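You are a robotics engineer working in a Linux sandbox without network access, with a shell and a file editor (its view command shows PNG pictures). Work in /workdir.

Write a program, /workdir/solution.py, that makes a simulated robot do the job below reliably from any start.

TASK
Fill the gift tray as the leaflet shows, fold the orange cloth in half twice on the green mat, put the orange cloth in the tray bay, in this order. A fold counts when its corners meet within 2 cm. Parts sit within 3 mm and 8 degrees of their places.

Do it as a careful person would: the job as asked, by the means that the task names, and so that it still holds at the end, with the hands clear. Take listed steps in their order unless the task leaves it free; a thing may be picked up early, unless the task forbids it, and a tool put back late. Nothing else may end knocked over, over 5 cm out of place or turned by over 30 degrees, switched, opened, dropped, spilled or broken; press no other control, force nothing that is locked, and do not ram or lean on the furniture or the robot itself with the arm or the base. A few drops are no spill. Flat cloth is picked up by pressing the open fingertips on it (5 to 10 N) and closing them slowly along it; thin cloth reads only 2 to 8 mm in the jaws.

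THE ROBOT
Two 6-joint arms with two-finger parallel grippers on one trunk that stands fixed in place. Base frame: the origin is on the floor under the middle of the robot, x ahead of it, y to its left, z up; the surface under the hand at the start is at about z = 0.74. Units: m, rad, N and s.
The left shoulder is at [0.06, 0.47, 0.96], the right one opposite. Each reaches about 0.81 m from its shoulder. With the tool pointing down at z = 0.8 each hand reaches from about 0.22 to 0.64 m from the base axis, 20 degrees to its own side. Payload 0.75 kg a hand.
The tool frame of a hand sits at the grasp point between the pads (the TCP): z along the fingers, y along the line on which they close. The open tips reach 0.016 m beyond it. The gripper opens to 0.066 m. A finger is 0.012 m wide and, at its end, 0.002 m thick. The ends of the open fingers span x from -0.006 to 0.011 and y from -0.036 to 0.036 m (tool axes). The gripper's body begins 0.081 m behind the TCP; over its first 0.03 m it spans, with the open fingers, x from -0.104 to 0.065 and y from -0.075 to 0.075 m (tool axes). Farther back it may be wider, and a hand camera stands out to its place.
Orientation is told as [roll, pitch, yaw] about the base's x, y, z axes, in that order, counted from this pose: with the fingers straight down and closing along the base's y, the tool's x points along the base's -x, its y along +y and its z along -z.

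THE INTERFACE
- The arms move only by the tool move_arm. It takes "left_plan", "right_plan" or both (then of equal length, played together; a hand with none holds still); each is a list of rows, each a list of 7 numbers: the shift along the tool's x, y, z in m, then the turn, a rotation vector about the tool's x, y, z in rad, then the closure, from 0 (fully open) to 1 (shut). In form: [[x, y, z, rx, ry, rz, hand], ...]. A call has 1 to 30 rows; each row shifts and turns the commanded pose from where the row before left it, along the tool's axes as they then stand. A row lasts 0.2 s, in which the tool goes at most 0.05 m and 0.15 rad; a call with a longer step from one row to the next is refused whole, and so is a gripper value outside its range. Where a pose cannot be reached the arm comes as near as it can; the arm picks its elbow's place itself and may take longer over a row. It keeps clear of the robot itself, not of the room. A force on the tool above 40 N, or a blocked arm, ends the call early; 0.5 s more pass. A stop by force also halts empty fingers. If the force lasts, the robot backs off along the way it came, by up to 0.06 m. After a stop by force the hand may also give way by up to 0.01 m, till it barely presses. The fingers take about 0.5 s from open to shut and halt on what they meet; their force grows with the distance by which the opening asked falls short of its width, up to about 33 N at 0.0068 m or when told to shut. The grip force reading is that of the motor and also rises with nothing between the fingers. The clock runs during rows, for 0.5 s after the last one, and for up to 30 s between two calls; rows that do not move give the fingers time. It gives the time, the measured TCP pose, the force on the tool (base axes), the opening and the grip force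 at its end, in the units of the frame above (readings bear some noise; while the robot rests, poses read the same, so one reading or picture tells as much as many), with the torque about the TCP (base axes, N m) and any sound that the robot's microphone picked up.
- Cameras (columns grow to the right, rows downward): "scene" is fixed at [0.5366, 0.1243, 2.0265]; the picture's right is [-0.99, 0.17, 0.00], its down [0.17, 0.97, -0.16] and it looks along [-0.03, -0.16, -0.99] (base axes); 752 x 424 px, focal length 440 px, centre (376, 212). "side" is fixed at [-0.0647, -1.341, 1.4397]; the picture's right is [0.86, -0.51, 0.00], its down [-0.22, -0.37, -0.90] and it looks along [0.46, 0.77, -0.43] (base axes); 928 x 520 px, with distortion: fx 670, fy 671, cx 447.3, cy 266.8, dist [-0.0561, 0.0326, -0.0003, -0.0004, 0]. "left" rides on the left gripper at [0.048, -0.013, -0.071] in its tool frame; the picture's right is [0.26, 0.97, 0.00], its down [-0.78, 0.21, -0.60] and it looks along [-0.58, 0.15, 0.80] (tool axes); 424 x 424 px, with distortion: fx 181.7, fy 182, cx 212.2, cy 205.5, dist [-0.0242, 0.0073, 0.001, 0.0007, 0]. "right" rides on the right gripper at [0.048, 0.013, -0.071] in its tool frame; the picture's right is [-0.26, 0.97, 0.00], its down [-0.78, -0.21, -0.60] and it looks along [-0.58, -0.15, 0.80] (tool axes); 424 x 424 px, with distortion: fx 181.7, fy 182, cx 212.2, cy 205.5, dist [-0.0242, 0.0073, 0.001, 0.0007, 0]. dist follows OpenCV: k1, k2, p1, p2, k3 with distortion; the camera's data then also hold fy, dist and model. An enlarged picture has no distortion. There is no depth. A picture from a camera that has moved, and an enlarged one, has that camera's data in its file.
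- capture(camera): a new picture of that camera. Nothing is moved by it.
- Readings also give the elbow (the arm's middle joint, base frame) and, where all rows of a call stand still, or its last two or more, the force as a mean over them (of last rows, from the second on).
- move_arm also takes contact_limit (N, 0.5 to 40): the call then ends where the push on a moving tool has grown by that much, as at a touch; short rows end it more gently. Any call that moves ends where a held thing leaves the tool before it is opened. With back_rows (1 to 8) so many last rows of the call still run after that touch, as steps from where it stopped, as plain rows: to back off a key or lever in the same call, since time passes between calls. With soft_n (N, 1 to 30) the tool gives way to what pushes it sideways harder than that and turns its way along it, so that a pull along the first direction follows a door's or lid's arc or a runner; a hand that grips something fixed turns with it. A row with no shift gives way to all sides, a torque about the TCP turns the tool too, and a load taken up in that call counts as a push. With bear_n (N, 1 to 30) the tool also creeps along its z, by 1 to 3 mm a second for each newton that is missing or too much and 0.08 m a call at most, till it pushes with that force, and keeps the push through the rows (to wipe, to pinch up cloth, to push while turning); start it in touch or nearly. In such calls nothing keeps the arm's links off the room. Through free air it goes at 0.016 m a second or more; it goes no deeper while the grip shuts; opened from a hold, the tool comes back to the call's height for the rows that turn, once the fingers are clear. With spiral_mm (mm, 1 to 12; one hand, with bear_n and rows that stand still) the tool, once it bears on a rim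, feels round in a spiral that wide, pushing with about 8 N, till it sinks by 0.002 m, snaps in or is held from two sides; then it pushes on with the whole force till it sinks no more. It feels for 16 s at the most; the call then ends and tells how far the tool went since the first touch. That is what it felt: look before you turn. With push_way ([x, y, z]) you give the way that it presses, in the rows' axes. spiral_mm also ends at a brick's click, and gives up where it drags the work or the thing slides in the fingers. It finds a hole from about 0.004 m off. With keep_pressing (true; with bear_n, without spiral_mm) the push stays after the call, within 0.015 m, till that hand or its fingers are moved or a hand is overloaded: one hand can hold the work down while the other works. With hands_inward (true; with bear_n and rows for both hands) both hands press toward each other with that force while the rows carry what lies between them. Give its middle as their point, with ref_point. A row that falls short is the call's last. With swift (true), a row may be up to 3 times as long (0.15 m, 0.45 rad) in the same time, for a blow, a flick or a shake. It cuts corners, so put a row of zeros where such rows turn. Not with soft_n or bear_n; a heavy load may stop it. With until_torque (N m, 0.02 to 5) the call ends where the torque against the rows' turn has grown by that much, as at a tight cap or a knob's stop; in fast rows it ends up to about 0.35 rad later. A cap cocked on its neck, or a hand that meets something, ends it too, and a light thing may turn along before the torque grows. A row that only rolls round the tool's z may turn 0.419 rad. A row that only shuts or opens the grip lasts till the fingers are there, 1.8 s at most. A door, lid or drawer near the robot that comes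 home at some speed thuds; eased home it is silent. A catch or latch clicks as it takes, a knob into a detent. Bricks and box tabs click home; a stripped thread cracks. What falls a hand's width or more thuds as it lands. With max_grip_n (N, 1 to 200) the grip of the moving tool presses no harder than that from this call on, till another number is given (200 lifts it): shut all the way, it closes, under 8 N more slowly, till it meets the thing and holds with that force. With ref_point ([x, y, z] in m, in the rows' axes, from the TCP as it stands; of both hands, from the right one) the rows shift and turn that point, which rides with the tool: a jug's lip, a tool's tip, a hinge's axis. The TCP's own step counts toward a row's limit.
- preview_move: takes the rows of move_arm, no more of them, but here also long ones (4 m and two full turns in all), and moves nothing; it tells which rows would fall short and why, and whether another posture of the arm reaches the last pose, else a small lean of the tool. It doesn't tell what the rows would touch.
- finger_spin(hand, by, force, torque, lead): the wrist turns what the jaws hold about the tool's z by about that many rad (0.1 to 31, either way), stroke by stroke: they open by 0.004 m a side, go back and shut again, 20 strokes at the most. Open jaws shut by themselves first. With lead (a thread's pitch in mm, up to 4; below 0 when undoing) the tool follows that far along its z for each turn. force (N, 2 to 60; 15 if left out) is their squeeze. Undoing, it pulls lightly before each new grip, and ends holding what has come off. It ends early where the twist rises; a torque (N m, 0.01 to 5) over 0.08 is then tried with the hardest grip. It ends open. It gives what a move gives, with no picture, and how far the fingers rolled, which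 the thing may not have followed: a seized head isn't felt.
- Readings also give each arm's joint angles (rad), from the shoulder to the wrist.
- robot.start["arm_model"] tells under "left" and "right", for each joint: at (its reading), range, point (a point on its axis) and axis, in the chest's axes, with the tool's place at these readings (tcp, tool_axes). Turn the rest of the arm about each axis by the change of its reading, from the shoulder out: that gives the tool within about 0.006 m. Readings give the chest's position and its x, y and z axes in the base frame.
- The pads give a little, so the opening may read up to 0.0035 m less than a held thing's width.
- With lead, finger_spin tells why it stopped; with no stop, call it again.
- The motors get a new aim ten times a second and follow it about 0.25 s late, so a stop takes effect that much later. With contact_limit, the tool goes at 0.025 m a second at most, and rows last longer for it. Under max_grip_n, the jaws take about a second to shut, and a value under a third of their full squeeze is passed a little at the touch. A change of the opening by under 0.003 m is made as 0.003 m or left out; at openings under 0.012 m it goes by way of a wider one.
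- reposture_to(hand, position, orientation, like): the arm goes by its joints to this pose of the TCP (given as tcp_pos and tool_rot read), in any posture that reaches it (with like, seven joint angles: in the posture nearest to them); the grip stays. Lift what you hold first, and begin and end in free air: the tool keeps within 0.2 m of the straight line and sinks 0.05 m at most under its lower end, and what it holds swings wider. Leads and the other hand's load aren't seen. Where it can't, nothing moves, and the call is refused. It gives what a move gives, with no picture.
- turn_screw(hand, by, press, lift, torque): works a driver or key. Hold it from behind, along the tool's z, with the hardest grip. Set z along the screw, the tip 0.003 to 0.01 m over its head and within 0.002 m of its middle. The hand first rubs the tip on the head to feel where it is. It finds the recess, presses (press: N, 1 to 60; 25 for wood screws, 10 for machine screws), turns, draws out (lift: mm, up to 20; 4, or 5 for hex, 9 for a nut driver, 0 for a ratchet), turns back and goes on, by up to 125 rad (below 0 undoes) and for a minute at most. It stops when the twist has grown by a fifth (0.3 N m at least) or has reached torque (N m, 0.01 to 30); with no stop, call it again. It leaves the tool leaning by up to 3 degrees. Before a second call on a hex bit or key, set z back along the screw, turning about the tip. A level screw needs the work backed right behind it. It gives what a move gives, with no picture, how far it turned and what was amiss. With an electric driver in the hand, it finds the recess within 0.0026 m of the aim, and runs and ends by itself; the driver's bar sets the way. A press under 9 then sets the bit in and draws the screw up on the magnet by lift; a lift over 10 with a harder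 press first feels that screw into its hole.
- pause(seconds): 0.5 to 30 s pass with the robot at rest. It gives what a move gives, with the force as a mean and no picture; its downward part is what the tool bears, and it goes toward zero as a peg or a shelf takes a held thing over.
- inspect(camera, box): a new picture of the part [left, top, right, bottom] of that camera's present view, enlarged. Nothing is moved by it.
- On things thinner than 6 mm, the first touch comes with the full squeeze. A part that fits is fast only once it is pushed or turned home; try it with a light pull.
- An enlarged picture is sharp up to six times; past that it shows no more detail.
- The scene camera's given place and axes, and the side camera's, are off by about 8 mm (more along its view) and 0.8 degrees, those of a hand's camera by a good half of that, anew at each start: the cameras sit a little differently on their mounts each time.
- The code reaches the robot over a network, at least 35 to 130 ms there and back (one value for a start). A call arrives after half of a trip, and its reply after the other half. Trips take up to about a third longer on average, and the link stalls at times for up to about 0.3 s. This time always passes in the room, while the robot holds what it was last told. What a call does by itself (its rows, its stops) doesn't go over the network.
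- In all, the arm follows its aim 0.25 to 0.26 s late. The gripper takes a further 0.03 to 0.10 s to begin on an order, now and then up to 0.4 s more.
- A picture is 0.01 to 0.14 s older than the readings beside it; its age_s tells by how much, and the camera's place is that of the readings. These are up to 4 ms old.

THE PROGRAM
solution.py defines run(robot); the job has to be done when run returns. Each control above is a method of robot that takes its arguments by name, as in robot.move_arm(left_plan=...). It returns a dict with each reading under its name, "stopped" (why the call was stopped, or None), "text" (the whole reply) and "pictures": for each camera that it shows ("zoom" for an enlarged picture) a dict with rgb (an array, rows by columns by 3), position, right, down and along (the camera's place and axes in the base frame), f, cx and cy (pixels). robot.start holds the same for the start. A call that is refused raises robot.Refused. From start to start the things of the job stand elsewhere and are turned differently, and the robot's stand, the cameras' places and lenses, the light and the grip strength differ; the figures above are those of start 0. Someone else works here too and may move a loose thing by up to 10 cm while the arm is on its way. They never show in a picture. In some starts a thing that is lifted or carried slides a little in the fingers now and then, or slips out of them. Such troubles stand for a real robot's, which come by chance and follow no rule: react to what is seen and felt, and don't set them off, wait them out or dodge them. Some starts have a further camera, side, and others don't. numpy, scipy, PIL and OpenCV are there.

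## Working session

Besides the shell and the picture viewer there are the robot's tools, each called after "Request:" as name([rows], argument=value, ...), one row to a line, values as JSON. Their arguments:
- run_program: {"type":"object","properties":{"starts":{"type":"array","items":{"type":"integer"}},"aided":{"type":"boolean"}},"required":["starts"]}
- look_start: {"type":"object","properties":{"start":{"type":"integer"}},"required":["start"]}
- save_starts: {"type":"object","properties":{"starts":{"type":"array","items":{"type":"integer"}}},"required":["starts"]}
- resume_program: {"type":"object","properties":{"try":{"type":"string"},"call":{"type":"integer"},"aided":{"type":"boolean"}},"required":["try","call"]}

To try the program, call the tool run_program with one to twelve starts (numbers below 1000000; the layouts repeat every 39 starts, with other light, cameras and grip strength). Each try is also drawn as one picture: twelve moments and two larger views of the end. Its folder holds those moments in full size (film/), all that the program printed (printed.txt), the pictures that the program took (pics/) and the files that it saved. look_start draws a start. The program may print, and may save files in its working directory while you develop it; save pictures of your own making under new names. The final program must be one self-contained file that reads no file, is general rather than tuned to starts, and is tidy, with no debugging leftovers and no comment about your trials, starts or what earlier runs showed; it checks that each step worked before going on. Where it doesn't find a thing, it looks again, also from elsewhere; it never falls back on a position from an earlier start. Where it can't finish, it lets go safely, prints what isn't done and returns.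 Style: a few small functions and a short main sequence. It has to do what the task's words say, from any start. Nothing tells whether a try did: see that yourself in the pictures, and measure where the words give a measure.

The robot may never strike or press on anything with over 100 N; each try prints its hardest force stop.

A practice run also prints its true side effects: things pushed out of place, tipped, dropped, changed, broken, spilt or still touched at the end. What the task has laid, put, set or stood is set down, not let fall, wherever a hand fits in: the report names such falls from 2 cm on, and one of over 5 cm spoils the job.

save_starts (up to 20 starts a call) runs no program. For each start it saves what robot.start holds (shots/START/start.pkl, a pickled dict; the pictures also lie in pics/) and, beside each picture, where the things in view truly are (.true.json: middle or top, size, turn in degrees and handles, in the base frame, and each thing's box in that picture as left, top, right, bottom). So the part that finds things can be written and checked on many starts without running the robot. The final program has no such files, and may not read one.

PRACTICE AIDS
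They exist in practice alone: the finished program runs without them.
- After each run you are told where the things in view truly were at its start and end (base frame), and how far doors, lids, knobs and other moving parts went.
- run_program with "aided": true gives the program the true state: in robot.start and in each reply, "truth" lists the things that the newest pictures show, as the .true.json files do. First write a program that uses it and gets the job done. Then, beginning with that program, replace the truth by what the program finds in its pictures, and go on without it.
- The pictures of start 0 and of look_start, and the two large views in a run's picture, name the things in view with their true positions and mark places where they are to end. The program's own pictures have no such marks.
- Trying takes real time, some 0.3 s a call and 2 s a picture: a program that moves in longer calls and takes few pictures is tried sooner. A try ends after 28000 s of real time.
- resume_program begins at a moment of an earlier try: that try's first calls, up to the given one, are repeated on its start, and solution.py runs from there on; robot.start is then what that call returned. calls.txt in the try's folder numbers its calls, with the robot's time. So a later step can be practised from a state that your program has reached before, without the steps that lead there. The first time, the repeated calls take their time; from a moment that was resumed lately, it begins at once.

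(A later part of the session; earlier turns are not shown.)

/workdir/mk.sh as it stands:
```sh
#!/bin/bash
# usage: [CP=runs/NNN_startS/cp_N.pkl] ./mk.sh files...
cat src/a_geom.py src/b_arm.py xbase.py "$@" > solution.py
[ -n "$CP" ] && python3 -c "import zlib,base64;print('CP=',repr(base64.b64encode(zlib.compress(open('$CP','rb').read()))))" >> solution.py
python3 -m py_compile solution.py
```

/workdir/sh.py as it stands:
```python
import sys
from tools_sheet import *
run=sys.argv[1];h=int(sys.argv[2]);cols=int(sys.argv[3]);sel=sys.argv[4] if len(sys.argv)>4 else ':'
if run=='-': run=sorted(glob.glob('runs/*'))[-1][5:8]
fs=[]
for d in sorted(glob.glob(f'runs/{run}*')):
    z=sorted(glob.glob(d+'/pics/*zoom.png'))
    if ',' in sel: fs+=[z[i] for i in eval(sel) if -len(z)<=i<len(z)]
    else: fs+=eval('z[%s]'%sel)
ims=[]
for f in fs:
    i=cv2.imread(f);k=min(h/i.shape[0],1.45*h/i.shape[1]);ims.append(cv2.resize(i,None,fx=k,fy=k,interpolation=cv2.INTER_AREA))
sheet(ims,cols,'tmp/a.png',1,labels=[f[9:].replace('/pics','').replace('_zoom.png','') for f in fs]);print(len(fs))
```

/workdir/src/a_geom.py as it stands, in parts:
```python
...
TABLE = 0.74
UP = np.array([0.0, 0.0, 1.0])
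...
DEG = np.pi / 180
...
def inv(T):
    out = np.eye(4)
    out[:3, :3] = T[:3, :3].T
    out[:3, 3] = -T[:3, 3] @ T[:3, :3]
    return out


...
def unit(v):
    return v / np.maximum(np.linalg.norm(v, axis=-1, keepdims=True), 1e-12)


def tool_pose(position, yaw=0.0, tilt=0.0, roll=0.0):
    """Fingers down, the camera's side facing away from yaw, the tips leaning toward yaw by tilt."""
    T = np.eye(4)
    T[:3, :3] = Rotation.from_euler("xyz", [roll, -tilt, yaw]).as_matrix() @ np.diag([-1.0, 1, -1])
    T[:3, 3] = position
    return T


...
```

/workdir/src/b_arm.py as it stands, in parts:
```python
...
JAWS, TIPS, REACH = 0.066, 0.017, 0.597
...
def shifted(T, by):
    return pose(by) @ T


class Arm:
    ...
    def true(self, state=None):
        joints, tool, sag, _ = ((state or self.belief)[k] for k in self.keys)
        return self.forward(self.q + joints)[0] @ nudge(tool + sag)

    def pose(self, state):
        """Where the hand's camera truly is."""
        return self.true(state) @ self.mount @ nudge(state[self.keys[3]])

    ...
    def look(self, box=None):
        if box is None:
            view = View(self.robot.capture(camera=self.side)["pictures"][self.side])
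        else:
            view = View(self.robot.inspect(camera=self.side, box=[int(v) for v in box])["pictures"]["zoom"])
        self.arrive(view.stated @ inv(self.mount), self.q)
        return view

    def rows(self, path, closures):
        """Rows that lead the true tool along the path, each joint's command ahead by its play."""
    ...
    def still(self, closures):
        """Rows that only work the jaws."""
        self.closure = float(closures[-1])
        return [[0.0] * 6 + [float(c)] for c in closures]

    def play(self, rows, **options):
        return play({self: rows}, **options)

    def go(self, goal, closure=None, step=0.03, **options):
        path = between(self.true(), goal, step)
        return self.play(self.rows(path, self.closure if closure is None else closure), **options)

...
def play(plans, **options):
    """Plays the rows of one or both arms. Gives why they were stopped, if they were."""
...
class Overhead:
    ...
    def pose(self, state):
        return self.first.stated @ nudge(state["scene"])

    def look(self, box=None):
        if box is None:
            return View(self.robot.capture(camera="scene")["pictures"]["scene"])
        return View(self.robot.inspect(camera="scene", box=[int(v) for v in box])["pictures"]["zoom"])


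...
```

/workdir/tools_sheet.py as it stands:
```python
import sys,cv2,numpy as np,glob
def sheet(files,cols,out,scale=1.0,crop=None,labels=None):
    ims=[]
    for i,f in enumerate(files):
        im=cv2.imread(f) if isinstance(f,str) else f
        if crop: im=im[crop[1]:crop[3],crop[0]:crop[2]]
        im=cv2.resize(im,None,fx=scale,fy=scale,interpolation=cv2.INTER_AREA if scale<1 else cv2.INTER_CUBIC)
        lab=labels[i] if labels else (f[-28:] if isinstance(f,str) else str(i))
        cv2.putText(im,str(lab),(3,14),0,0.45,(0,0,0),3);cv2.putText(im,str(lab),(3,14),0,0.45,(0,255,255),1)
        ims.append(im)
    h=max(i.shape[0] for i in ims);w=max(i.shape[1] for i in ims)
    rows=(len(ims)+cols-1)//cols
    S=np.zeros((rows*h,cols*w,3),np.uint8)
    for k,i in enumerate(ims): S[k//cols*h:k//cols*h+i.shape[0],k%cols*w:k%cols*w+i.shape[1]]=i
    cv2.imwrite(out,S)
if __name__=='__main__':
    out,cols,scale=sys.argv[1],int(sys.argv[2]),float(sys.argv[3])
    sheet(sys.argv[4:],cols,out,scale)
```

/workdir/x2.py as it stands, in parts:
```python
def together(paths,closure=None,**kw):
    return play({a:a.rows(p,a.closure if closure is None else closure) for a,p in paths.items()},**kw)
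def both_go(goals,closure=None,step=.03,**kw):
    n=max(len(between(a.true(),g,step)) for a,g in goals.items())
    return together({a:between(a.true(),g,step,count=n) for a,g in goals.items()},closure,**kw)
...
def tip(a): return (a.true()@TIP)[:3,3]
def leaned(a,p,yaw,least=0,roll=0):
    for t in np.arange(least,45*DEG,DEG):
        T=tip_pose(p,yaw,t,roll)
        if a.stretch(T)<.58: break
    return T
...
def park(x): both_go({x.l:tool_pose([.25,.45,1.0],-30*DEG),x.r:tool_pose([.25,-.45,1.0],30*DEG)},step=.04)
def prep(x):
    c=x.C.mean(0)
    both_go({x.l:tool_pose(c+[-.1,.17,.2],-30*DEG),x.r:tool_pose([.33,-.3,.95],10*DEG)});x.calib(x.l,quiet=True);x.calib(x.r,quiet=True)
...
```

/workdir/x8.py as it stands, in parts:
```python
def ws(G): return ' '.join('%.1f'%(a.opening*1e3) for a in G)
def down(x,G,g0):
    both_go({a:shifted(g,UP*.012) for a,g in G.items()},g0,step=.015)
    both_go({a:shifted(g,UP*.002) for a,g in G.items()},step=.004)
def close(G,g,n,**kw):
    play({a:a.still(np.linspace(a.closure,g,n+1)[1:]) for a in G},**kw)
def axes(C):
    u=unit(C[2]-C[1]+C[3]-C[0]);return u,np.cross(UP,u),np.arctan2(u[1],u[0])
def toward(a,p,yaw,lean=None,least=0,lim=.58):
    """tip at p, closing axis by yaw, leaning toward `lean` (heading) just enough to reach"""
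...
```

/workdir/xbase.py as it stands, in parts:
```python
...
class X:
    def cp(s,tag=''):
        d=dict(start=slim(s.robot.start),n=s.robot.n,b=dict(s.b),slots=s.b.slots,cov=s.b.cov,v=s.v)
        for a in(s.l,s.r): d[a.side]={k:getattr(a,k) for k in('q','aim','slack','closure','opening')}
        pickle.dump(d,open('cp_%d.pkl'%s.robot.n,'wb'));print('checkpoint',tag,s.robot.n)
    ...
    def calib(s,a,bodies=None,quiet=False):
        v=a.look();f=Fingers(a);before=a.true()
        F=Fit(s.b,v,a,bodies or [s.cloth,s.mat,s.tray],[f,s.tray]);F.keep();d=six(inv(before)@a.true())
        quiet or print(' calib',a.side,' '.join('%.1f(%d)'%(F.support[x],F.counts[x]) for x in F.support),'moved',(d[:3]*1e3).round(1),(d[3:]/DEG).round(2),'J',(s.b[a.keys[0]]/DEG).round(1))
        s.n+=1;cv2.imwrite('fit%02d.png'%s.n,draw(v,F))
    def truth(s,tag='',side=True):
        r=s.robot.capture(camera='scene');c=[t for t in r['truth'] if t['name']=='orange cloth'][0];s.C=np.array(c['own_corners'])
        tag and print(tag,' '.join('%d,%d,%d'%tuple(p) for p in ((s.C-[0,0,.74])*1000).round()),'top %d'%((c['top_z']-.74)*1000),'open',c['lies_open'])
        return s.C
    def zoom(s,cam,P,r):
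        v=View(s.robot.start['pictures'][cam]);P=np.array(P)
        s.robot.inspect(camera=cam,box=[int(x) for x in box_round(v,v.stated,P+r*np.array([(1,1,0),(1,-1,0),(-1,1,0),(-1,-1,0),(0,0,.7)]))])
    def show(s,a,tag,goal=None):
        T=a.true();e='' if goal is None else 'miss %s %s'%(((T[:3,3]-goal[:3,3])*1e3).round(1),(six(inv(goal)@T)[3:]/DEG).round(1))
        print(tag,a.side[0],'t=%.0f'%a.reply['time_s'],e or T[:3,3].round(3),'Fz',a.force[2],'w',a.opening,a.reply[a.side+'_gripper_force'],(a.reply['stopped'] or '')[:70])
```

```bash
cd /workdir && cat > x16r.py <<'E'
def low_pose(p,yaw,roll,w,tilt=0):
    """lower fingertip at p"""
    return tool_pose(p,yaw,tilt,roll)@inv(pose((.0035,-np.sign(roll)*(w/2+.001),TIPS)))
def scoop(x,a,P,n,yaw,roll,w,f,depth,rise=0,tilt=0,tag=''):
    g0=1-w/JAWS;G=low_pose(P-n*.012,yaw,roll,w,tilt);pw=[float(t) for t in -G[2,:3]]
    a.go(shifted(G,UP*.04),g0);down(x,{a:G},g0);close([a],g0,3,bear_n=f,push_way=pw);x.show(a,'pressed',G)
    T=a.true();k=int((depth+.012)/.004)
    a.play(a.rows([shifted(T,n*(depth+.012)*t) for t in np.linspace(0,1,k+1)[1:]],g0),bear_n=f,push_way=pw);x.show(a,'slid',shifted(G,n*(depth+.012)))
    a.look([132,100,292,260])
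    if rise:
        T=a.true();a.go(shifted(T,UP*(rise+.012)+n*rise),step=.004);x.show(a,'risen',G)
    else: a.go(shifted(a.true(),UP*.012),step=.004)
    a.look([132,100,292,260])
    close([a],1,4);w1=a.opening
    a.go(shifted(a.true(),UP*.03));a.look([132,100,292,260]);print('RESULT',tag,round(roll/DEG),f,depth,rise,w1,a.opening)
    a.go(shifted(G,UP*.006+n*.005));close([a],g0,2);a.go(shifted(G,UP*.01-n*.02));a.go(shifted(G,UP*.05-n*.02))
def run(robot):
    x=X(robot);prep(x);l=x.l
    V={30:[(45,4,.025,0),(45,12,.025,0),(45,4,.006,.012),(25,4,.025,0)],20:[(52,4,.025,0),(35,8,.025,0),(25,4,.006,.012),(10,4,.006,.012)]}[x.id]
    for k,(roll,f,depth,rise) in enumerate(V):
        C=x.truth('start');u,v,yaw=axes(C);P=C[0]+(C[3]-C[0])*[.5,.07,.93,.28][k];P[2]=TABLE
        if k==0: l.go(shifted(low_pose(P+v*.012,yaw,-roll*DEG,.025),UP*.1));x.calib(l)
        scoop(x,l,P,-v,yaw,-roll*DEG,.025,f,depth,rise)
E
./mk.sh x2.py x8.py x16r.py
```

```text
(no output)
```

Request:
run_program(starts=[30,20], aided=true)

```text
start 30: the program ran to its end; ended at 72 s after 69 calls; force stops 2, the hardest at 56 N; side effects: none; picture: runs/027_start30/film.png
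truly, at the start (base frame, m): incense stand middle [0.526, -0.207, 0.757], turned -169.0 degrees; blue powder jar middle [0.605, -0.418, 0.765], turned 145.0 degrees; brass bell middle [0.572, -0.301, 0.779], turned 139.0 degrees; green powder jar middle [0.358, -0.265, 0.765], turned -14.0 degrees; brass candlestick middle [0.279, -0.298, 0.763], turned -128.0 degrees; white candle middle [0.461, -0.225, 0.765], turned -2.0 degrees; stubby incense stick middle [0.427, -0.302, 0.758], turned 3.0 degrees; orange cloth middle [0.439, 0.009, 0.742], its own corners [[0.257, 0.16, 0.74], [0.282, -0.168, 0.74], [0.621, -0.144, 0.74], [0.596, 0.185, 0.74]], 100% lying open; green mat top [0.547, -0.18, 0.74], turned -90.0 degrees; tray bay top [0.365, -0.485, 0.745], turned -90.0 degrees; red-lined gift tray middle [0.396, -0.485, 0.752], turned -90.0 degrees; leaflet middle [0.768, -0.468, 0.873], turned -82.0 degrees
truly, at the end (base frame, m): incense stand middle [0.526, -0.207, 0.757], turned -169.0 degrees; blue powder jar middle [0.605, -0.418, 0.765], turned 145.0 degrees; brass bell middle [0.572, -0.301, 0.779], turned 139.0 degrees; green powder jar middle [0.358, -0.265, 0.765], turned -14.0 degrees; brass candlestick middle [0.279, -0.298, 0.763], turned -128.0 degrees; white candle middle [0.461, -0.225, 0.765], turned -2.0 degrees; stubby incense stick middle [0.427, -0.302, 0.758], turned 3.0 degrees; orange cloth middle [0.439, 0.005, 0.743], its own corners [[0.263, 0.15, 0.74], [0.281, -0.168, 0.74], [0.621, -0.145, 0.74], [0.583, 0.178, 0.74]], 96% lying open; green mat top [0.547, -0.18, 0.74], turned -90.0 degrees; tray bay top [0.365, -0.485, 0.745], turned -90.0 degrees; red-lined gift tray middle [0.396, -0.485, 0.752], turned -90.0 degrees
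start 257,160,0 282,-168,0 621,-144,0 596,185,0 top 17 open 1.0
 calib left 1.0(168) 0.9(122) 0.8(215) moved [-1.2 -1.5  0.2] [ 0.39  0.17 -0.01] J [-0.1  0.3 -0.4  0.   0.8 -0.7]
pressed l t=11 miss [ 0.7 -0.9 -1.3] [ 0.4 -0.  -0. ] Fz 15.8 w 0.0243 0.1 
slid l t=13 miss [ 6.7  0.3 -0.2] [ 0.7 -0.9 -0.4] Fz 9.9 w 0.0246 0.1 
RESULT  -45 4 0.025 0 0.0 0.0
start 260,157,0 282,-168,0 621,-144,0 595,179,0 top 22 open 0.98
pressed l t=27 miss [ 0.1  0.  -1.1] [ 1.3  0.2 -0.4] Fz 4.3 w 0.0246 0.1 stopped in row 3 (left hand): the force on the tool passed its limit a
slid l t=28 miss [-2.4 37.  -1.2] [ 1.7  0.2 -0.8] Fz 5.3 w 0.0246 0.0 stopped in row 3 (left hand): the force on the tool passed its limit a
RESULT  -45 12 0.025 0 0.0 0.0
start 260,157,0 282,-168,0 621,-144,0 595,179,0 top 22 open 0.98
pressed l t=44 miss [ 0.5 -0.  -1.6] [ 0.3 -0.3  0.1] Fz 9.0 w 0.0246 0.0 
slid l t=45 miss [ 4.9 13.8 -1.4] [-0.2 -0.8 -1.6] Fz 10.1 w 0.0249 0.1 
risen l t=47 miss [ -3.7 -27.5   7.9] [-0.9  0.8 -1. ] Fz -5.1 w 0.0249 0.1 
RESULT  -45 4 0.006 0.012 0.0 0.0
start 260,158,0 282,-168,0 621,-144,0 588,175,0 top 23 open 0.97
pressed l t=61 miss [ 1.1 -2.4 -1.4] [ 0.3  0.3 -0.2] Fz 11.4 w 0.0252 1.0 
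slid l t=63 miss [ 5.1 -1.7 -0.6] [ 0.3 -0.2 -0.3] Fz 9.6 w 0.0249 0.1 
RESULT  -25 4 0.025 0 0.0 0.0

start 20: the program ran to its end; ended at 69 s after 69 calls; force stops 0; side effects: none; picture: runs/027_start20/film.png
truly, at the start (base frame, m): incense stand middle [0.441, -0.216, 0.757], turned 123.0 degrees; blue powder jar middle [0.556, -0.294, 0.765], turned 106.0 degrees; brass bell middle [0.447, -0.288, 0.779], turned -110.0 degrees; green powder jar middle [0.585, -0.22, 0.765], turned -39.0 degrees; brass candlestick middle [0.362, -0.216, 0.763], turned 79.0 degrees; white candle middle [0.36, -0.303, 0.765], turned -97.0 degrees; stubby incense stick middle [0.3, -0.198, 0.758], turned -62.0 degrees; orange cloth middle [0.436, 0.045, 0.742], its own corners [[0.227, 0.156, 0.74], [0.318, -0.161, 0.74], [0.645, -0.068, 0.74], [0.554, 0.25, 0.74]], 100% lying open; green mat top [0.547, -0.18, 0.74], turned -90.0 degrees; tray bay top [0.365, -0.485, 0.745], turned -90.0 degrees; red-lined gift tray middle [0.396, -0.485, 0.752], turned -90.0 degrees
truly, at the end (base frame, m): incense stand middle [0.441, -0.216, 0.757], turned 123.0 degrees; blue powder jar middle [0.556, -0.294, 0.765], turned 106.0 degrees; brass bell middle [0.447, -0.288, 0.779], turned -110.0 degrees; green powder jar middle [0.585, -0.22, 0.765], turned -39.0 degrees; brass candlestick middle [0.362, -0.216, 0.763], turned 79.0 degrees; white candle middle [0.36, -0.303, 0.765], turned -97.0 degrees; stubby incense stick middle [0.3, -0.198, 0.758], turned -62.0 degrees; orange cloth middle [0.436, 0.043, 0.742], its own corners [[0.237, 0.147, 0.74], [0.318, -0.161, 0.74], [0.645, -0.068, 0.74], [0.544, 0.247, 0.74]], 98% lying open; green mat top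 [0.547, -0.18, 0.74], turned -90.0 degrees; tray bay top [0.365, -0.485, 0.745], turned -90.0 degrees; red-lined gift tray middle [0.396, -0.485, 0.752], turned -90.0 degrees
start 227,156,0 318,-161,0 645,-68,0 554,250,0 top 17 open 1.0
 calib left 1.0(160) 0.8(145) 0.6(152) moved [-3.4 -0.7 -2. ] [ 0.23 -0.46  0.41] J [ 0.1  0.1  0.  -0.9  0.1 -4.4]
pressed l t=11 miss [-0.2  0.5 -0.4] [ 0.3 -0.1 -0.4] Fz 16.1 w 0.0244 0.1 
slid l t=13 miss [4.8 0.2 0.4] [ 0.6 -0.8 -0.6] Fz 11.6 w 0.0244 0.1 
RESULT  -52 4 0.025 0 0.0 0.0
start 230,155,0 318,-161,0 645,-68,0 554,245,0 top 21 open 0.99
pressed l t=26 miss [ 2.2  0.5 -0.5] [ 0.4 -0.3 -0.1] Fz 29.3 w 0.025 0.0 
slid l t=28 miss [ 6.1 -1.9  0.2] [ 0.7 -0.6 -0.3] Fz 12.7 w 0.0238 0.0 
RESULT  -35 8 0.025 0 0.0 0.0
start 237,146,0 318,-161,0 645,-68,0 547,250,0 top 24 open 0.98
pressed l t=43 miss [ 0.7 -0.  -1.6] [ 0.4 -0.1  0.1] Fz 12.7 w 0.0248 0.4 
slid l t=44 miss [-4.4 -0.7 -1.4] [-0.4  0.8  0. ] Fz 2.9 w 0.0248 0.1 
risen l t=46 miss [  3.6 -28.3  13.2] [-1.2  1.1 -0.2] Fz -5.8 w 0.0248 0.1 
RESULT  -25 4 0.006 0.012 0.0 0.0
start 237,147,0 318,-161,0 645,-68,0 544,247,0 top 23 open 0.98
pressed l t=58 miss [ 0.1 -1.3 -1.5] [-0.1 -0.  -0. ] Fz 14.7 w 0.0254 1.3 
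slid l t=60 miss [-3.7  1.5  0.8] [-0.8  0.4  0.4] Fz 1.6 w 0.0248 0.0 
risen l t=62 miss [  4.9 -28.1  19. ] [-1.6  0.7  0.5] Fz -5.9 w 0.0248 0.1 
RESULT  -10 4 0.006 0.012 0.0 0.0
```

```bash
cd /workdir && python3 sh.py - 240 6
```

```text
24
```

View /workdir/tmp/a.png

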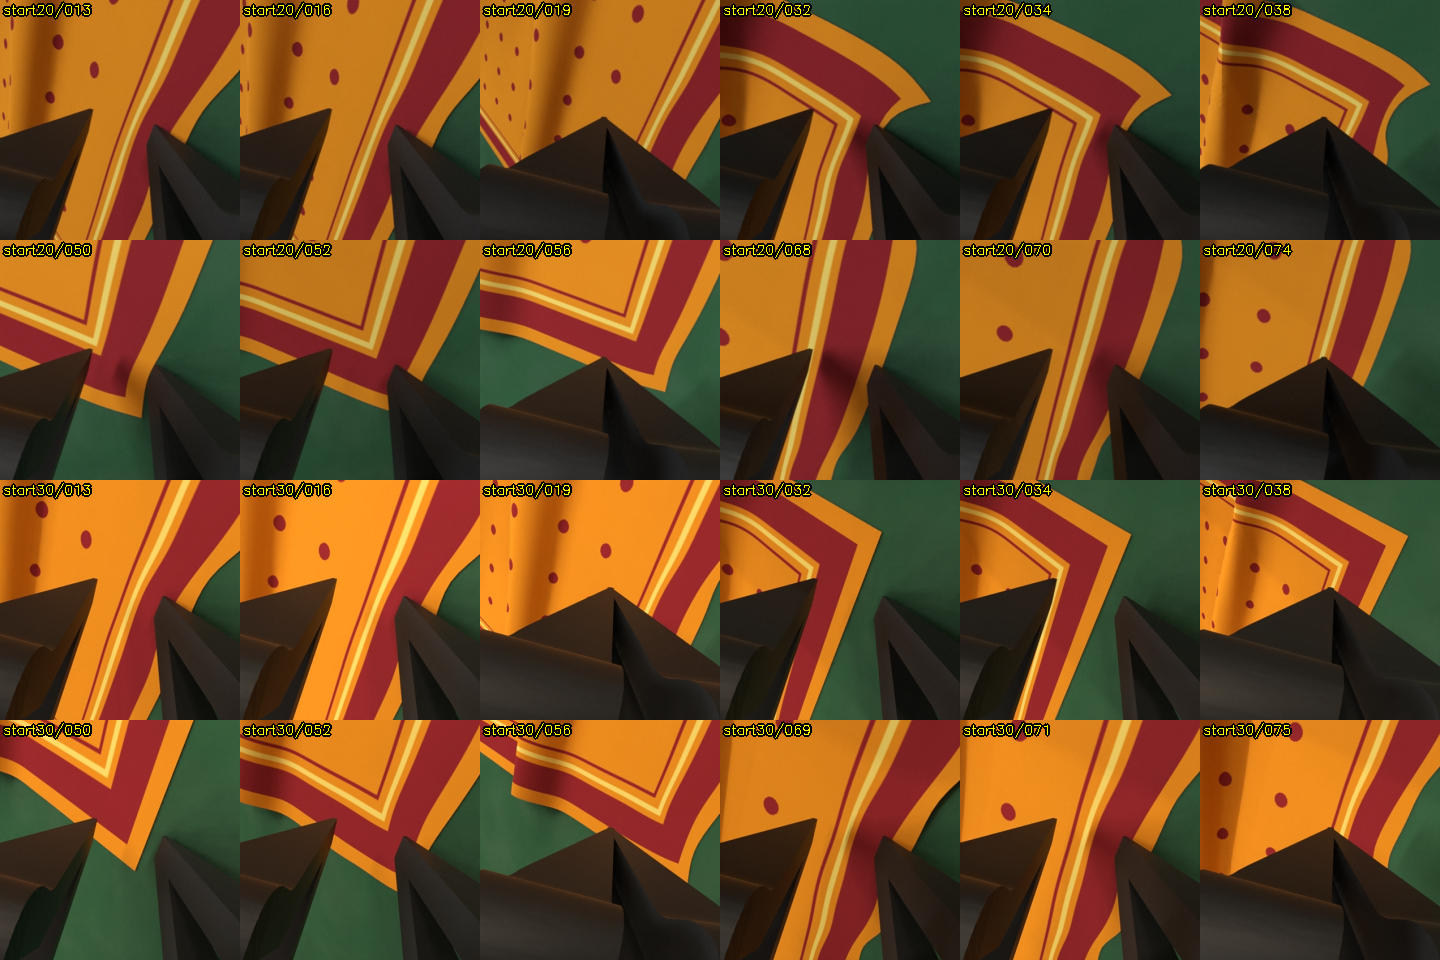

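```bash
cd /workdir && cat > x17r.py <<'E'
def tuck(x,G,w0,w1,f=4,lift=0,n=6):
    g0,g1=1-w0/JAWS,1-w1/JAWS
    both_go({a:shifted(g,UP*.05) for a,g in G.items()},g0)
    down(x,G,g0);close(G,g0,3,bear_n=f);close(G,g1,n,bear_n=f)
    for a in G: x.show(a,'shut',G[a])
    if lift:
        both_go({a:shifted(G[a],UP*lift) for a in G},step=.015);both_go({a:shifted(G[a],UP*lift) for a in G});print('lifted',ws(G))
        both_go({a:shifted(G[a],UP*.006) for a in G},step=.015)
    else: both_go({a:shifted(G[a],UP*.012) for a in G},step=.005)
    close(G,min(g1,.55),2);both_go({a:shifted(G[a],UP*.09) for a in G})
def see(x,tag):
    park(x);C=x.truth(tag);x.zoom('scene',C.mean(0),.18);x.zoom('side',C.mean(0),.16)
def run(robot):
    x=X(robot);prep(x);l,r=x.l,x.r
    w0,w1,lift={30:(.05,.02,0),20:(.05,0,0),2:(.066,.03,0),15:(.05,0,.05)}[x.id]
    C=x.truth('start');u,v,yaw=axes(C);c=C.mean(0);c[2]=TABLE
    g=leaned(l,c+v*.025,yaw-90*DEG);l.go(shifted(g,UP*.09));x.calib(l,quiet=True)
    tuck(x,{l:g},w0,w1,lift=lift);see(x,'tucked');x.cp('tucked')
    C=x.C;G={l:leaned(l,(C[0]+C[3])/2-v*.03,yaw-90*DEG),r:leaned(r,(C[1]+C[2])/2+v*.03,yaw+90*DEG)}
    both_go({a:shifted(g,UP*.09) for a,g in G.items()})
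    for a in G: x.calib(a,[x.mat,x.tray],quiet=True)
    tuck(x,G,.056,0,lift=.05);see(x,'second')
E
./mk.sh x2.py x8.py x17r.py
```

```text
(no output)
```

Request:
run_program(starts=[30,20,2,15], aided=true)

```text
start 30: the program ran to its end; ended at 53 s after 35 calls; force stops 0; side effects: none; picture: runs/028_start30/film.png
truly, at the start (base frame, m): incense stand middle [0.526, -0.207, 0.757], turned -169.0 degrees; blue powder jar middle [0.605, -0.418, 0.765], turned 145.0 degrees; brass bell middle [0.572, -0.301, 0.779], turned 139.0 degrees; green powder jar middle [0.358, -0.265, 0.765], turned -14.0 degrees; brass candlestick middle [0.279, -0.298, 0.763], turned -128.0 degrees; white candle middle [0.461, -0.225, 0.765], turned -2.0 degrees; stubby incense stick middle [0.427, -0.302, 0.758], turned 3.0 degrees; orange cloth middle [0.439, 0.009, 0.742], its own corners [[0.257, 0.16, 0.74], [0.282, -0.168, 0.74], [0.621, -0.144, 0.74], [0.596, 0.185, 0.74]], 100% lying open; green mat top [0.547, -0.18, 0.74], turned -90.0 degrees; tray bay top [0.365, -0.485, 0.745], turned -90.0 degrees; red-lined gift tray middle [0.396, -0.485, 0.752], turned -90.0 degrees; leaflet middle [0.768, -0.468, 0.873], turned -82.0 degrees
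truly, at the end (base frame, m): incense stand middle [0.526, -0.207, 0.757], turned -169.0 degrees; blue powder jar middle [0.605, -0.418, 0.765], turned 145.0 degrees; brass bell middle [0.572, -0.301, 0.779], turned 139.0 degrees; green powder jar middle [0.358, -0.265, 0.765], turned -14.0 degrees; brass candlestick middle [0.279, -0.298, 0.763], turned -128.0 degrees; white candle middle [0.461, -0.225, 0.765], turned -2.0 degrees; stubby incense stick middle [0.427, -0.302, 0.758], turned 3.0 degrees; orange cloth middle [0.444, 0.014, 0.745], its own corners [[0.324, 0.177, 0.74], [0.344, -0.16, 0.74], [0.557, -0.15, 0.74], [0.551, 0.182, 0.74]], 67% lying open; green mat top [0.547, -0.18, 0.74], turned -90.0 degrees; tray bay top [0.365, -0.485, 0.745], turned -90.0 degrees; floor fan vanes middle [0.447, 0.684, 0.99], turned to 0.0 degrees (shut 0.0, open 180.0); red-lined gift tray middle [0.396, -0.485, 0.752], turned -90.0 degrees
truly, parts that move: floor fan vanes turns from 0 (shut) to 180 (open) degrees: 0 at the start, 0 to 0 on the way, 0 at the end
start 257,160,0 282,-168,0 621,-144,0 596,185,0 top 17 open 1.0
shut l t=19 miss [ 2.5 -3.5  0.5] [-0.2 -0.5 -0.6] Fz 9.2 w 0.0189 0.4 
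tucked 259,164,0 283,-160,0 614,-136,0 594,181,0 top 24 open 0.96
checkpoint tucked 18
shut l t=43 miss [ 4.5 -2.9  0.1] [-1.  -0.3  0.3] Fz 8.5 w 0.0018 9.4 
shut r t=43 miss [ 3.1  5.  -0.9] [ 0.3 -0.7  0.2] Fz 7.3 w 0.0018 24.4 
lifted 1.8 1.8
second 324,177,0 344,-160,0 557,-150,0 551,182,0 top 27 open 0.67

start 20: the program ran to its end; ended at 40 s after 35 calls; force stops 0; side effects: none; picture: runs/028_start20/film.png
truly, at the start (base frame, m): incense stand middle [0.441, -0.216, 0.757], turned 123.0 degrees; blue powder jar middle [0.556, -0.294, 0.765], turned 106.0 degrees; brass bell middle [0.447, -0.288, 0.779], turned -110.0 degrees; green powder jar middle [0.585, -0.22, 0.765], turned -39.0 degrees; brass candlestick middle [0.362, -0.216, 0.763], turned 79.0 degrees; white candle middle [0.36, -0.303, 0.765], turned -97.0 degrees; stubby incense stick middle [0.3, -0.198, 0.758], turned -62.0 degrees; orange cloth middle [0.436, 0.045, 0.742], its own corners [[0.227, 0.156, 0.74], [0.318, -0.161, 0.74], [0.645, -0.068, 0.74], [0.554, 0.25, 0.74]], 100% lying open; green mat top [0.547, -0.18, 0.74], turned -90.0 degrees; tray bay top [0.365, -0.485, 0.745], turned -90.0 degrees; red-lined gift tray middle [0.396, -0.485, 0.752], turned -90.0 degrees
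truly, at the end (base frame, m): incense stand middle [0.441, -0.216, 0.757], turned 123.0 degrees; blue powder jar middle [0.556, -0.294, 0.765], turned 106.0 degrees; brass bell middle [0.447, -0.288, 0.779], turned -110.0 degrees; green powder jar middle [0.585, -0.22, 0.765], turned -39.0 degrees; brass candlestick middle [0.362, -0.216, 0.763], turned 79.0 degrees; white candle middle [0.36, -0.303, 0.765], turned -97.0 degrees; stubby incense stick middle [0.3, -0.198, 0.758], turned -62.0 degrees; orange cloth middle [0.439, 0.053, 0.746], its own corners [[0.296, 0.192, 0.74], [0.377, -0.133, 0.74], [0.579, -0.083, 0.74], [0.491, 0.233, 0.74]], 62% lying open; green mat top [0.547, -0.18, 0.74], turned -90.0 degrees; tray bay top [0.365, -0.485, 0.745], turned -90.0 degrees; floor fan vanes middle [0.447, 0.684, 0.99], turned to 0.0 degrees (shut 0.0, open 180.0); red-lined gift tray middle [0.396, -0.485, 0.752], turned -90.0 degrees
truly, parts that move: floor fan vanes turns from 0 (shut) to 180 (open) degrees: 0 at the start, 0 to 0 on the way, 0 at the end
start 227,156,0 318,-161,0 645,-68,0 554,250,0 top 17 open 1.0
shut l t=12 miss [ 4.7 -2.1  0.2] [-0.4 -0.9  0.1] Fz 8.3 w 0.0016 23.6 
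tucked 235,148,0 319,-142,0 630,-57,0 555,238,0 top 24 open 0.9
checkpoint tucked 18
shut l t=31 miss [-0.  -1.3 -0.4] [-0.4 -0.  -0.1] Fz 8.8 w 0.0018 17.4 
shut r t=31 miss [-0.2  2.6  0.3] [ 0.2  0.  -0.5] Fz 7.4 w 0.0018 16.8 
lifted 1.8 1.8
second 296,192,0 377,-133,0 579,-83,0 491,233,0 top 33 open 0.62

start 2: the program ran to its end; ended at 52 s after 35 calls; force stops 0; side effects: none; picture: runs/028_start2/film.png
truly, at the start (base frame, m): incense stand middle [0.601, -0.203, 0.757], turned -21.0 degrees; blue powder jar middle [0.372, -0.249, 0.765], turned -67.0 degrees; brass bell middle [0.476, -0.261, 0.779], turned 106.0 degrees; green powder jar middle [0.256, -0.228, 0.765], turned 7.0 degrees; brass candlestick middle [0.311, -0.165, 0.763], turned -98.0 degrees; white candle middle [0.548, -0.214, 0.765], turned -125.0 degrees; stubby incense stick middle [0.307, -0.244, 0.758], turned 132.0 degrees; orange cloth middle [0.407, 0.073, 0.742], its own corners [[0.226, 0.225, 0.74], [0.249, -0.104, 0.74], [0.588, -0.081, 0.74], [0.565, 0.249, 0.74]], 100% lying open; green mat top [0.547, -0.13, 0.74], turned -90.0 degrees; tray bay top [0.365, -0.435, 0.745], turned -90.0 degrees; red-lined gift tray middle [0.396, -0.435, 0.752], turned -90.0 degrees
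truly, at the end (base frame, m): incense stand middle [0.601, -0.203, 0.757], turned -21.0 degrees; blue powder jar middle [0.372, -0.249, 0.765], turned -67.0 degrees; brass bell middle [0.476, -0.261, 0.779], turned 106.0 degrees; green powder jar middle [0.256, -0.228, 0.765], turned 7.0 degrees; brass candlestick middle [0.311, -0.165, 0.763], turned -98.0 degrees; white candle middle [0.548, -0.214, 0.765], turned -125.0 degrees; stubby incense stick middle [0.307, -0.244, 0.758], turned 132.0 degrees; orange cloth middle [0.407, 0.078, 0.744], its own corners [[0.272, 0.232, 0.74], [0.318, -0.101, 0.74], [0.532, -0.084, 0.74], [0.516, 0.248, 0.74]], 70% lying open; green mat top [0.547, -0.13, 0.74], turned -90.0 degrees; tray bay top [0.365, -0.435, 0.745], turned -90.0 degrees; red-lined gift tray middle [0.396, -0.435, 0.752], turned -90.0 degrees; floor fan vanes middle [0.447, 0.735, 0.99], turned to 0.0 degrees (shut 0.0, open 180.0)
truly, parts that move: floor fan vanes turns from 0 (shut) to 180 (open) degrees: 0 at the start, 0 to 0 on the way, 0 at the end
start 226,225,0 249,-104,0 588,-81,0 565,249,0 top 17 open 1.0
shut l t=14 miss [ 0.5 -0.6  0. ] [-0.1 -0.6 -0.6] Fz 8.5 w 0.028 1.6 
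tucked 229,221,0 257,-94,0 583,-63,0 561,237,0 top 26 open 0.92
checkpoint tucked 18
shut l t=42 miss [ 3.3 -3.4 -0.1] [-0.9 -0.1  0.7] Fz 7.7 w 0.0018 7.9 
shut r t=42 miss [1.  5.4 2.1] [ 0.7 -0.9  0.4] Fz 8.6 w 0.0018 14.6 
lifted 1.8 1.8
second 272,232,0 318,-101,0 532,-84,0 516,248,0 top 24 open 0.7

start 15: the program ran to its end; ended at 44 s after 37 calls; force stops 0; side effects: none; picture: runs/028_start15/film.png
truly, at the start (base frame, m): incense stand middle [0.546, -0.187, 0.757], turned 12.0 degrees; blue powder jar middle [0.389, -0.192, 0.765], turned -138.0 degrees; brass bell middle [0.647, -0.26, 0.779], turned -146.0 degrees; green powder jar middle [0.542, -0.258, 0.765], turned -66.0 degrees; brass candlestick middle [0.369, -0.274, 0.763], turned 18.0 degrees; white candle middle [0.29, -0.215, 0.765], turned 85.0 degrees; stubby incense stick middle [0.472, -0.289, 0.758], turned -131.0 degrees; orange cloth middle [0.448, 0.077, 0.742], its own corners [[0.265, 0.227, 0.74], [0.292, -0.102, 0.74], [0.631, -0.074, 0.74], [0.603, 0.255, 0.74]], 100% lying open; green mat top [0.597, -0.13, 0.74], turned -90.0 degrees; tray bay top [0.415, -0.435, 0.745], turned -90.0 degrees; red-lined gift tray middle [0.446, -0.435, 0.752], turned -90.0 degrees
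truly, at the end (base frame, m): incense stand middle [0.546, -0.187, 0.757], turned 12.0 degrees; blue powder jar middle [0.389, -0.192, 0.765], turned -138.0 degrees; brass bell middle [0.647, -0.26, 0.779], turned -146.0 degrees; green powder jar middle [0.542, -0.258, 0.765], turned -66.0 degrees; brass candlestick middle [0.369, -0.274, 0.763], turned 18.0 degrees; white candle middle [0.29, -0.215, 0.765], turned 85.0 degrees; stubby incense stick middle [0.472, -0.289, 0.758], turned -131.0 degrees; orange cloth middle [0.451, 0.084, 0.745], its own corners [[0.331, 0.243, 0.74], [0.361, -0.089, 0.74], [0.567, -0.074, 0.74], [0.535, 0.249, 0.74]], 62% lying open; green mat top [0.597, -0.13, 0.74], turned -90.0 degrees; tray bay top [0.415, -0.435, 0.745], turned -90.0 degrees; red-lined gift tray middle [0.446, -0.435, 0.752], turned -90.0 degrees; floor fan vanes middle [0.497, 0.735, 0.99], turned to 0.0 degrees (shut 0.0, open 180.0)
truly, parts that move: floor fan vanes turns from 0 (shut) to 180 (open) degrees: 0 at the start, 0 to 0 on the way, 0 at the end
start 265,227,0 292,-102,0 631,-74,0 603,255,0 top 17 open 1.0
shut l t=13 miss [ 2.5 -0.3 -0.2] [-0.2 -0.5  0.1] Fz 10.8 w 0.0017 22.5 
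lifted 1.7
tucked 282,214,0 300,-79,0 618,-53,0 586,240,0 top 32 open 0.84
checkpoint tucked 20
shut l t=34 miss [ 4.2 -4.5 -0.5] [-0.4 -0.9 -0.5] Fz 8.6 w 0.0019 16.7 
shut r t=34 miss [ 0.   5.6 -0.5] [ 0.7 -1.   0. ] Fz 6.9 w 0.0019 13.6 
lifted 1.9 1.9
second 331,243,0 361,-89,0 567,-74,0 535,249,0 top 29 open 0.62
```

```bash
cd /workdir && python3 sh.py - 330 4
```

```text
16
```

View /workdir/tmp/a.png

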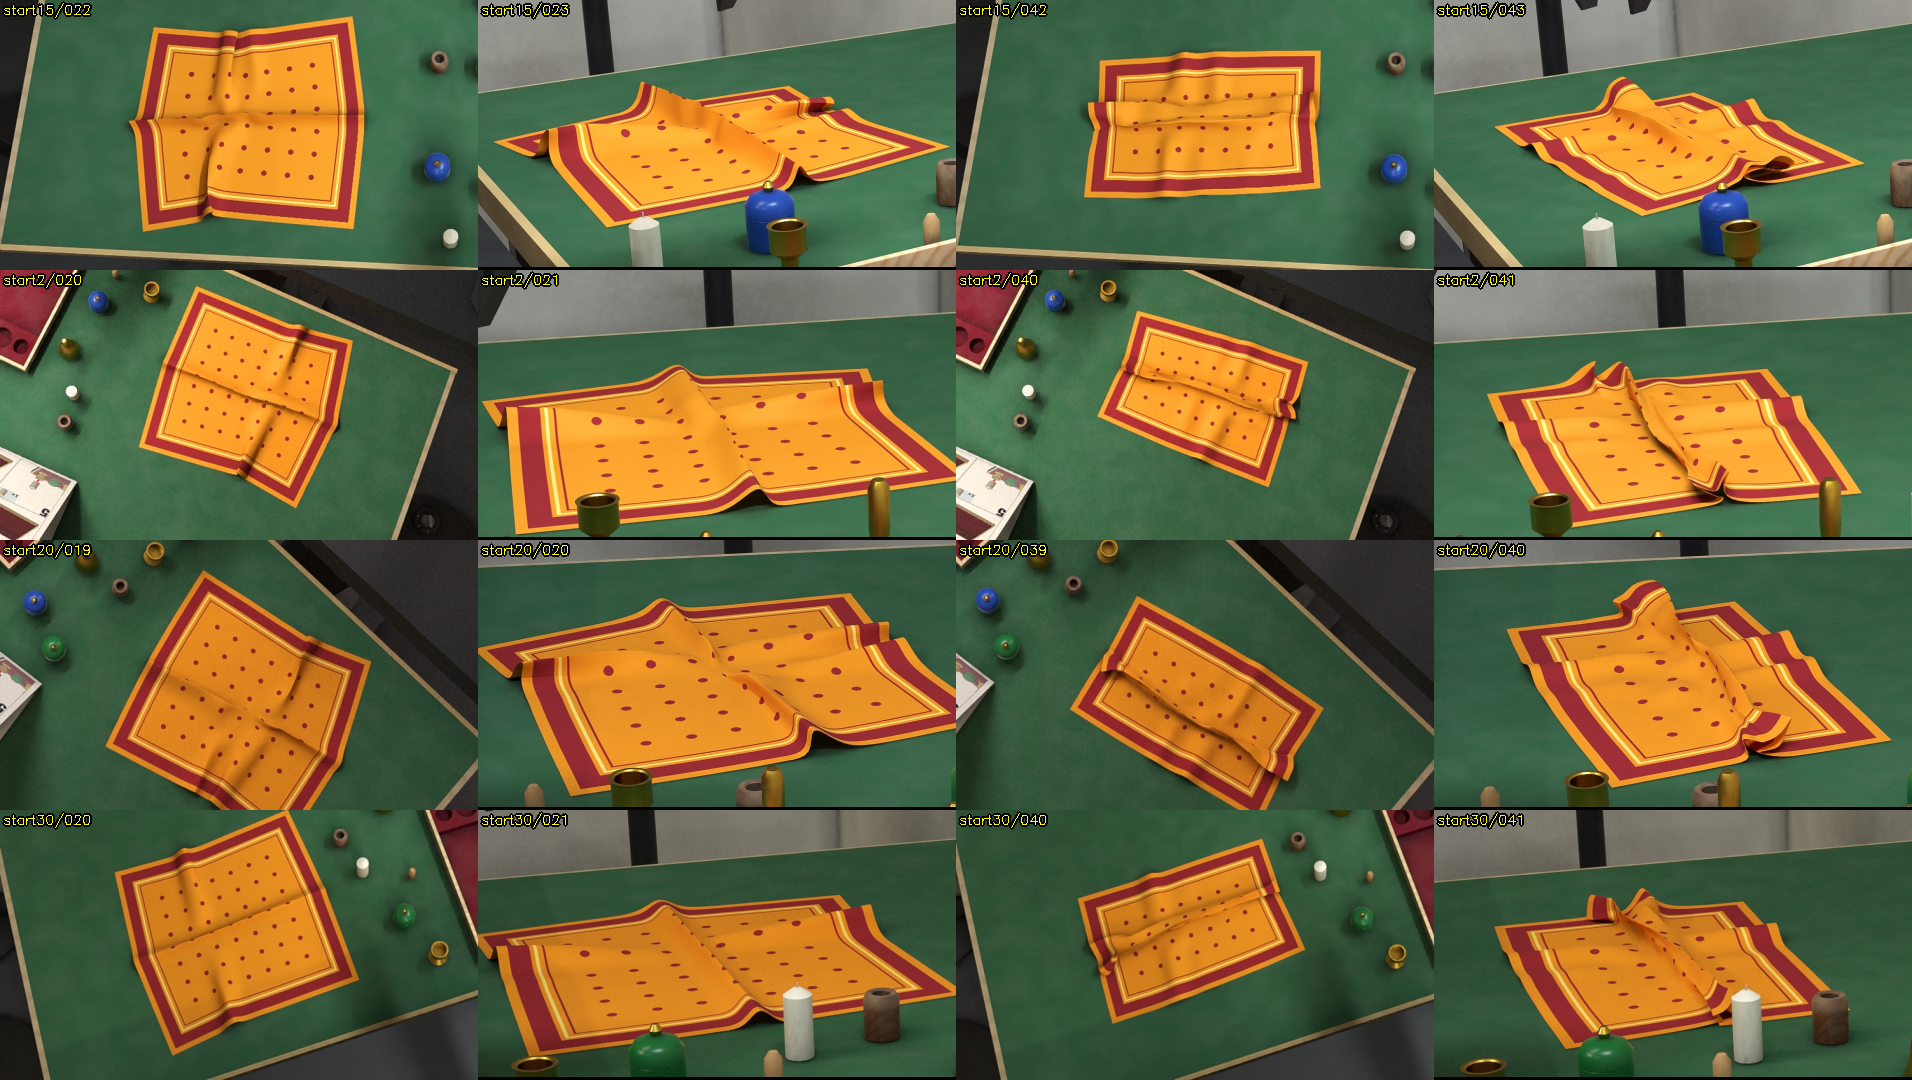

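```bash
cd /workdir && cat > x18.py <<'E'
def tuck(x,G,w0,w1,f=4,n=6):
    g0,g1=1-w0/JAWS,1-w1/JAWS
    both_go({a:shifted(g,UP*.05) for a,g in G.items()},g0)
    down(x,G,g0);close(G,g0,3,bear_n=f);close(G,g1,n,bear_n=f)
    for a in G: x.show(a,'tuck',G[a])
    both_go({a:shifted(G[a],UP*.012) for a in G},step=.005)
    close(G,min(g1,.55),2);both_go({a:shifted(G[a],UP*.09) for a in G})
def see(x,tag,r=.18,parked=True):
    parked and park(x);C=x.truth(tag);c=C.mean(0)
    if 'fold' in tag: c=np.array([t for t in x.robot.capture(camera='scene')['truth'] if t['name']=='orange cloth'][0]['centre'])
    x.zoom('scene',c,r);x.zoom('side',c,r*.85)
def light(x,G,w0=.04,h=.003):
    g0=1-w0/JAWS
    both_go({a:shifted(g,UP*.09) for a,g in G.items()},g0)
    for a in G: x.calib(a,[x.mat,x.tray],quiet=True)
    both_go({a:shifted(g,UP*(h+.012)) for a,g in G.items()},step=.015)
    both_go({a:shifted(g,UP*h) for a,g in G.items()},step=.004)
    close(G,1,8)
    for a in G: x.show(a,'light',G[a])
def hang(x,turn,centre,half,way,H=.18,L=.165,least=0,tag=''):
    l,r=x.l,x.r;sg={l:1,r:-1};G=[l,r]
    both_go({a:shifted(a.true(),UP*.08) for a in G},step=.02)
    c0=(tip(l)+tip(r))/2;d=tip(l)-tip(r);yaw=np.arctan2(d[1],d[0]);half=half or np.linalg.norm(d)/2
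    def at(a,c,ang,h):
        d=np.array([np.cos(ang),np.sin(ang),0]);p=np.r_[c[:2],TABLE+h]+sg[a]*half*d
        if least: return leaned(a,p,ang+(np.pi if a is l else 0),least)
        return toward(a,p,ang-(np.pi if a is l else 0))
    n=way*np.array([np.sin(turn),-np.cos(turn),0]);centre=np.r_[centre,0]
    start=centre-n*.105
    both_go({a:at(a,c0,yaw,H+.01) for a in G},step=.02)
    k=max(3,int(abs(turn-yaw)/.09))
    together({a:[at(a,c0+(start-c0)*t,yaw+(turn-yaw)*t,H+.01) for t in np.linspace(0,1,k+1)[1:]] for a in G})
    both_go({a:at(a,start,turn,H) for a in G})
    x.truth('hung');x.zoom('side',np.r_[start[:2],.78],.17);print('held',ws(G));x.cp('hung')
    both_go({a:at(a,start+n*.095,turn,.08) for a in G},step=.015)
    both_go({a:at(a,start+n*(L+.02),turn,.008) for a in G},step=.015)
    for a in G: x.show(a,'laid',at(a,start+n*(L+.02),turn,.008))
    x.zoom('side',np.r_[centre[:2],.74],.17)
    play({a:a.still([.85,.7]) for a in G})
    both_go({a:at(a,start+n*(L+.02),turn,.1) for a in G})
E
cat > x18r.py <<'E'
def run(robot):
    x=X(robot);prep(x);l,r=x.l,x.r
    C=x.truth('start');u,v,yaw=axes(C);c=C.mean(0);c[2]=TABLE
    g=leaned(l,c+v*.025,yaw-90*DEG);l.go(shifted(g,UP*.09));x.calib(l,quiet=True)
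    tuck(x,{l:g},.05,.008);C=x.truth('tucked');C[:,2]=TABLE
    m=C.mean(0);G={l:leaned(l,m+v*.145,yaw-90*DEG),r:leaned(r,m-v*.14,yaw+90*DEG)}
    light(x,G);x.cp('light');x.zoom('side',m,.16)
    hang(x,10*DEG,[.445,.05],.143,-1);see(x,'fold1');C=x.C;print('gaps',((C[0]-C[3])*1e3).round(),((C[1]-C[2])*1e3).round());x.cp('fold1')
    A,B=(C[0]+C[3])/2,(C[1]+C[2])/2;u=unit(A-B);u[2]=0;v=np.cross(UP,u);yaw=np.arctan2(u[1],u[0]);m=(A+B)/2;m[2]=TABLE
    tuck(x,{l:leaned(l,m+v*.145,yaw-90*DEG)},.05,.008);see(x,'tuck2 fold');x.cp('tuck2')
E
./mk.sh x2.py x8.py x18.py x18r.py
```

```text
(no output)
```

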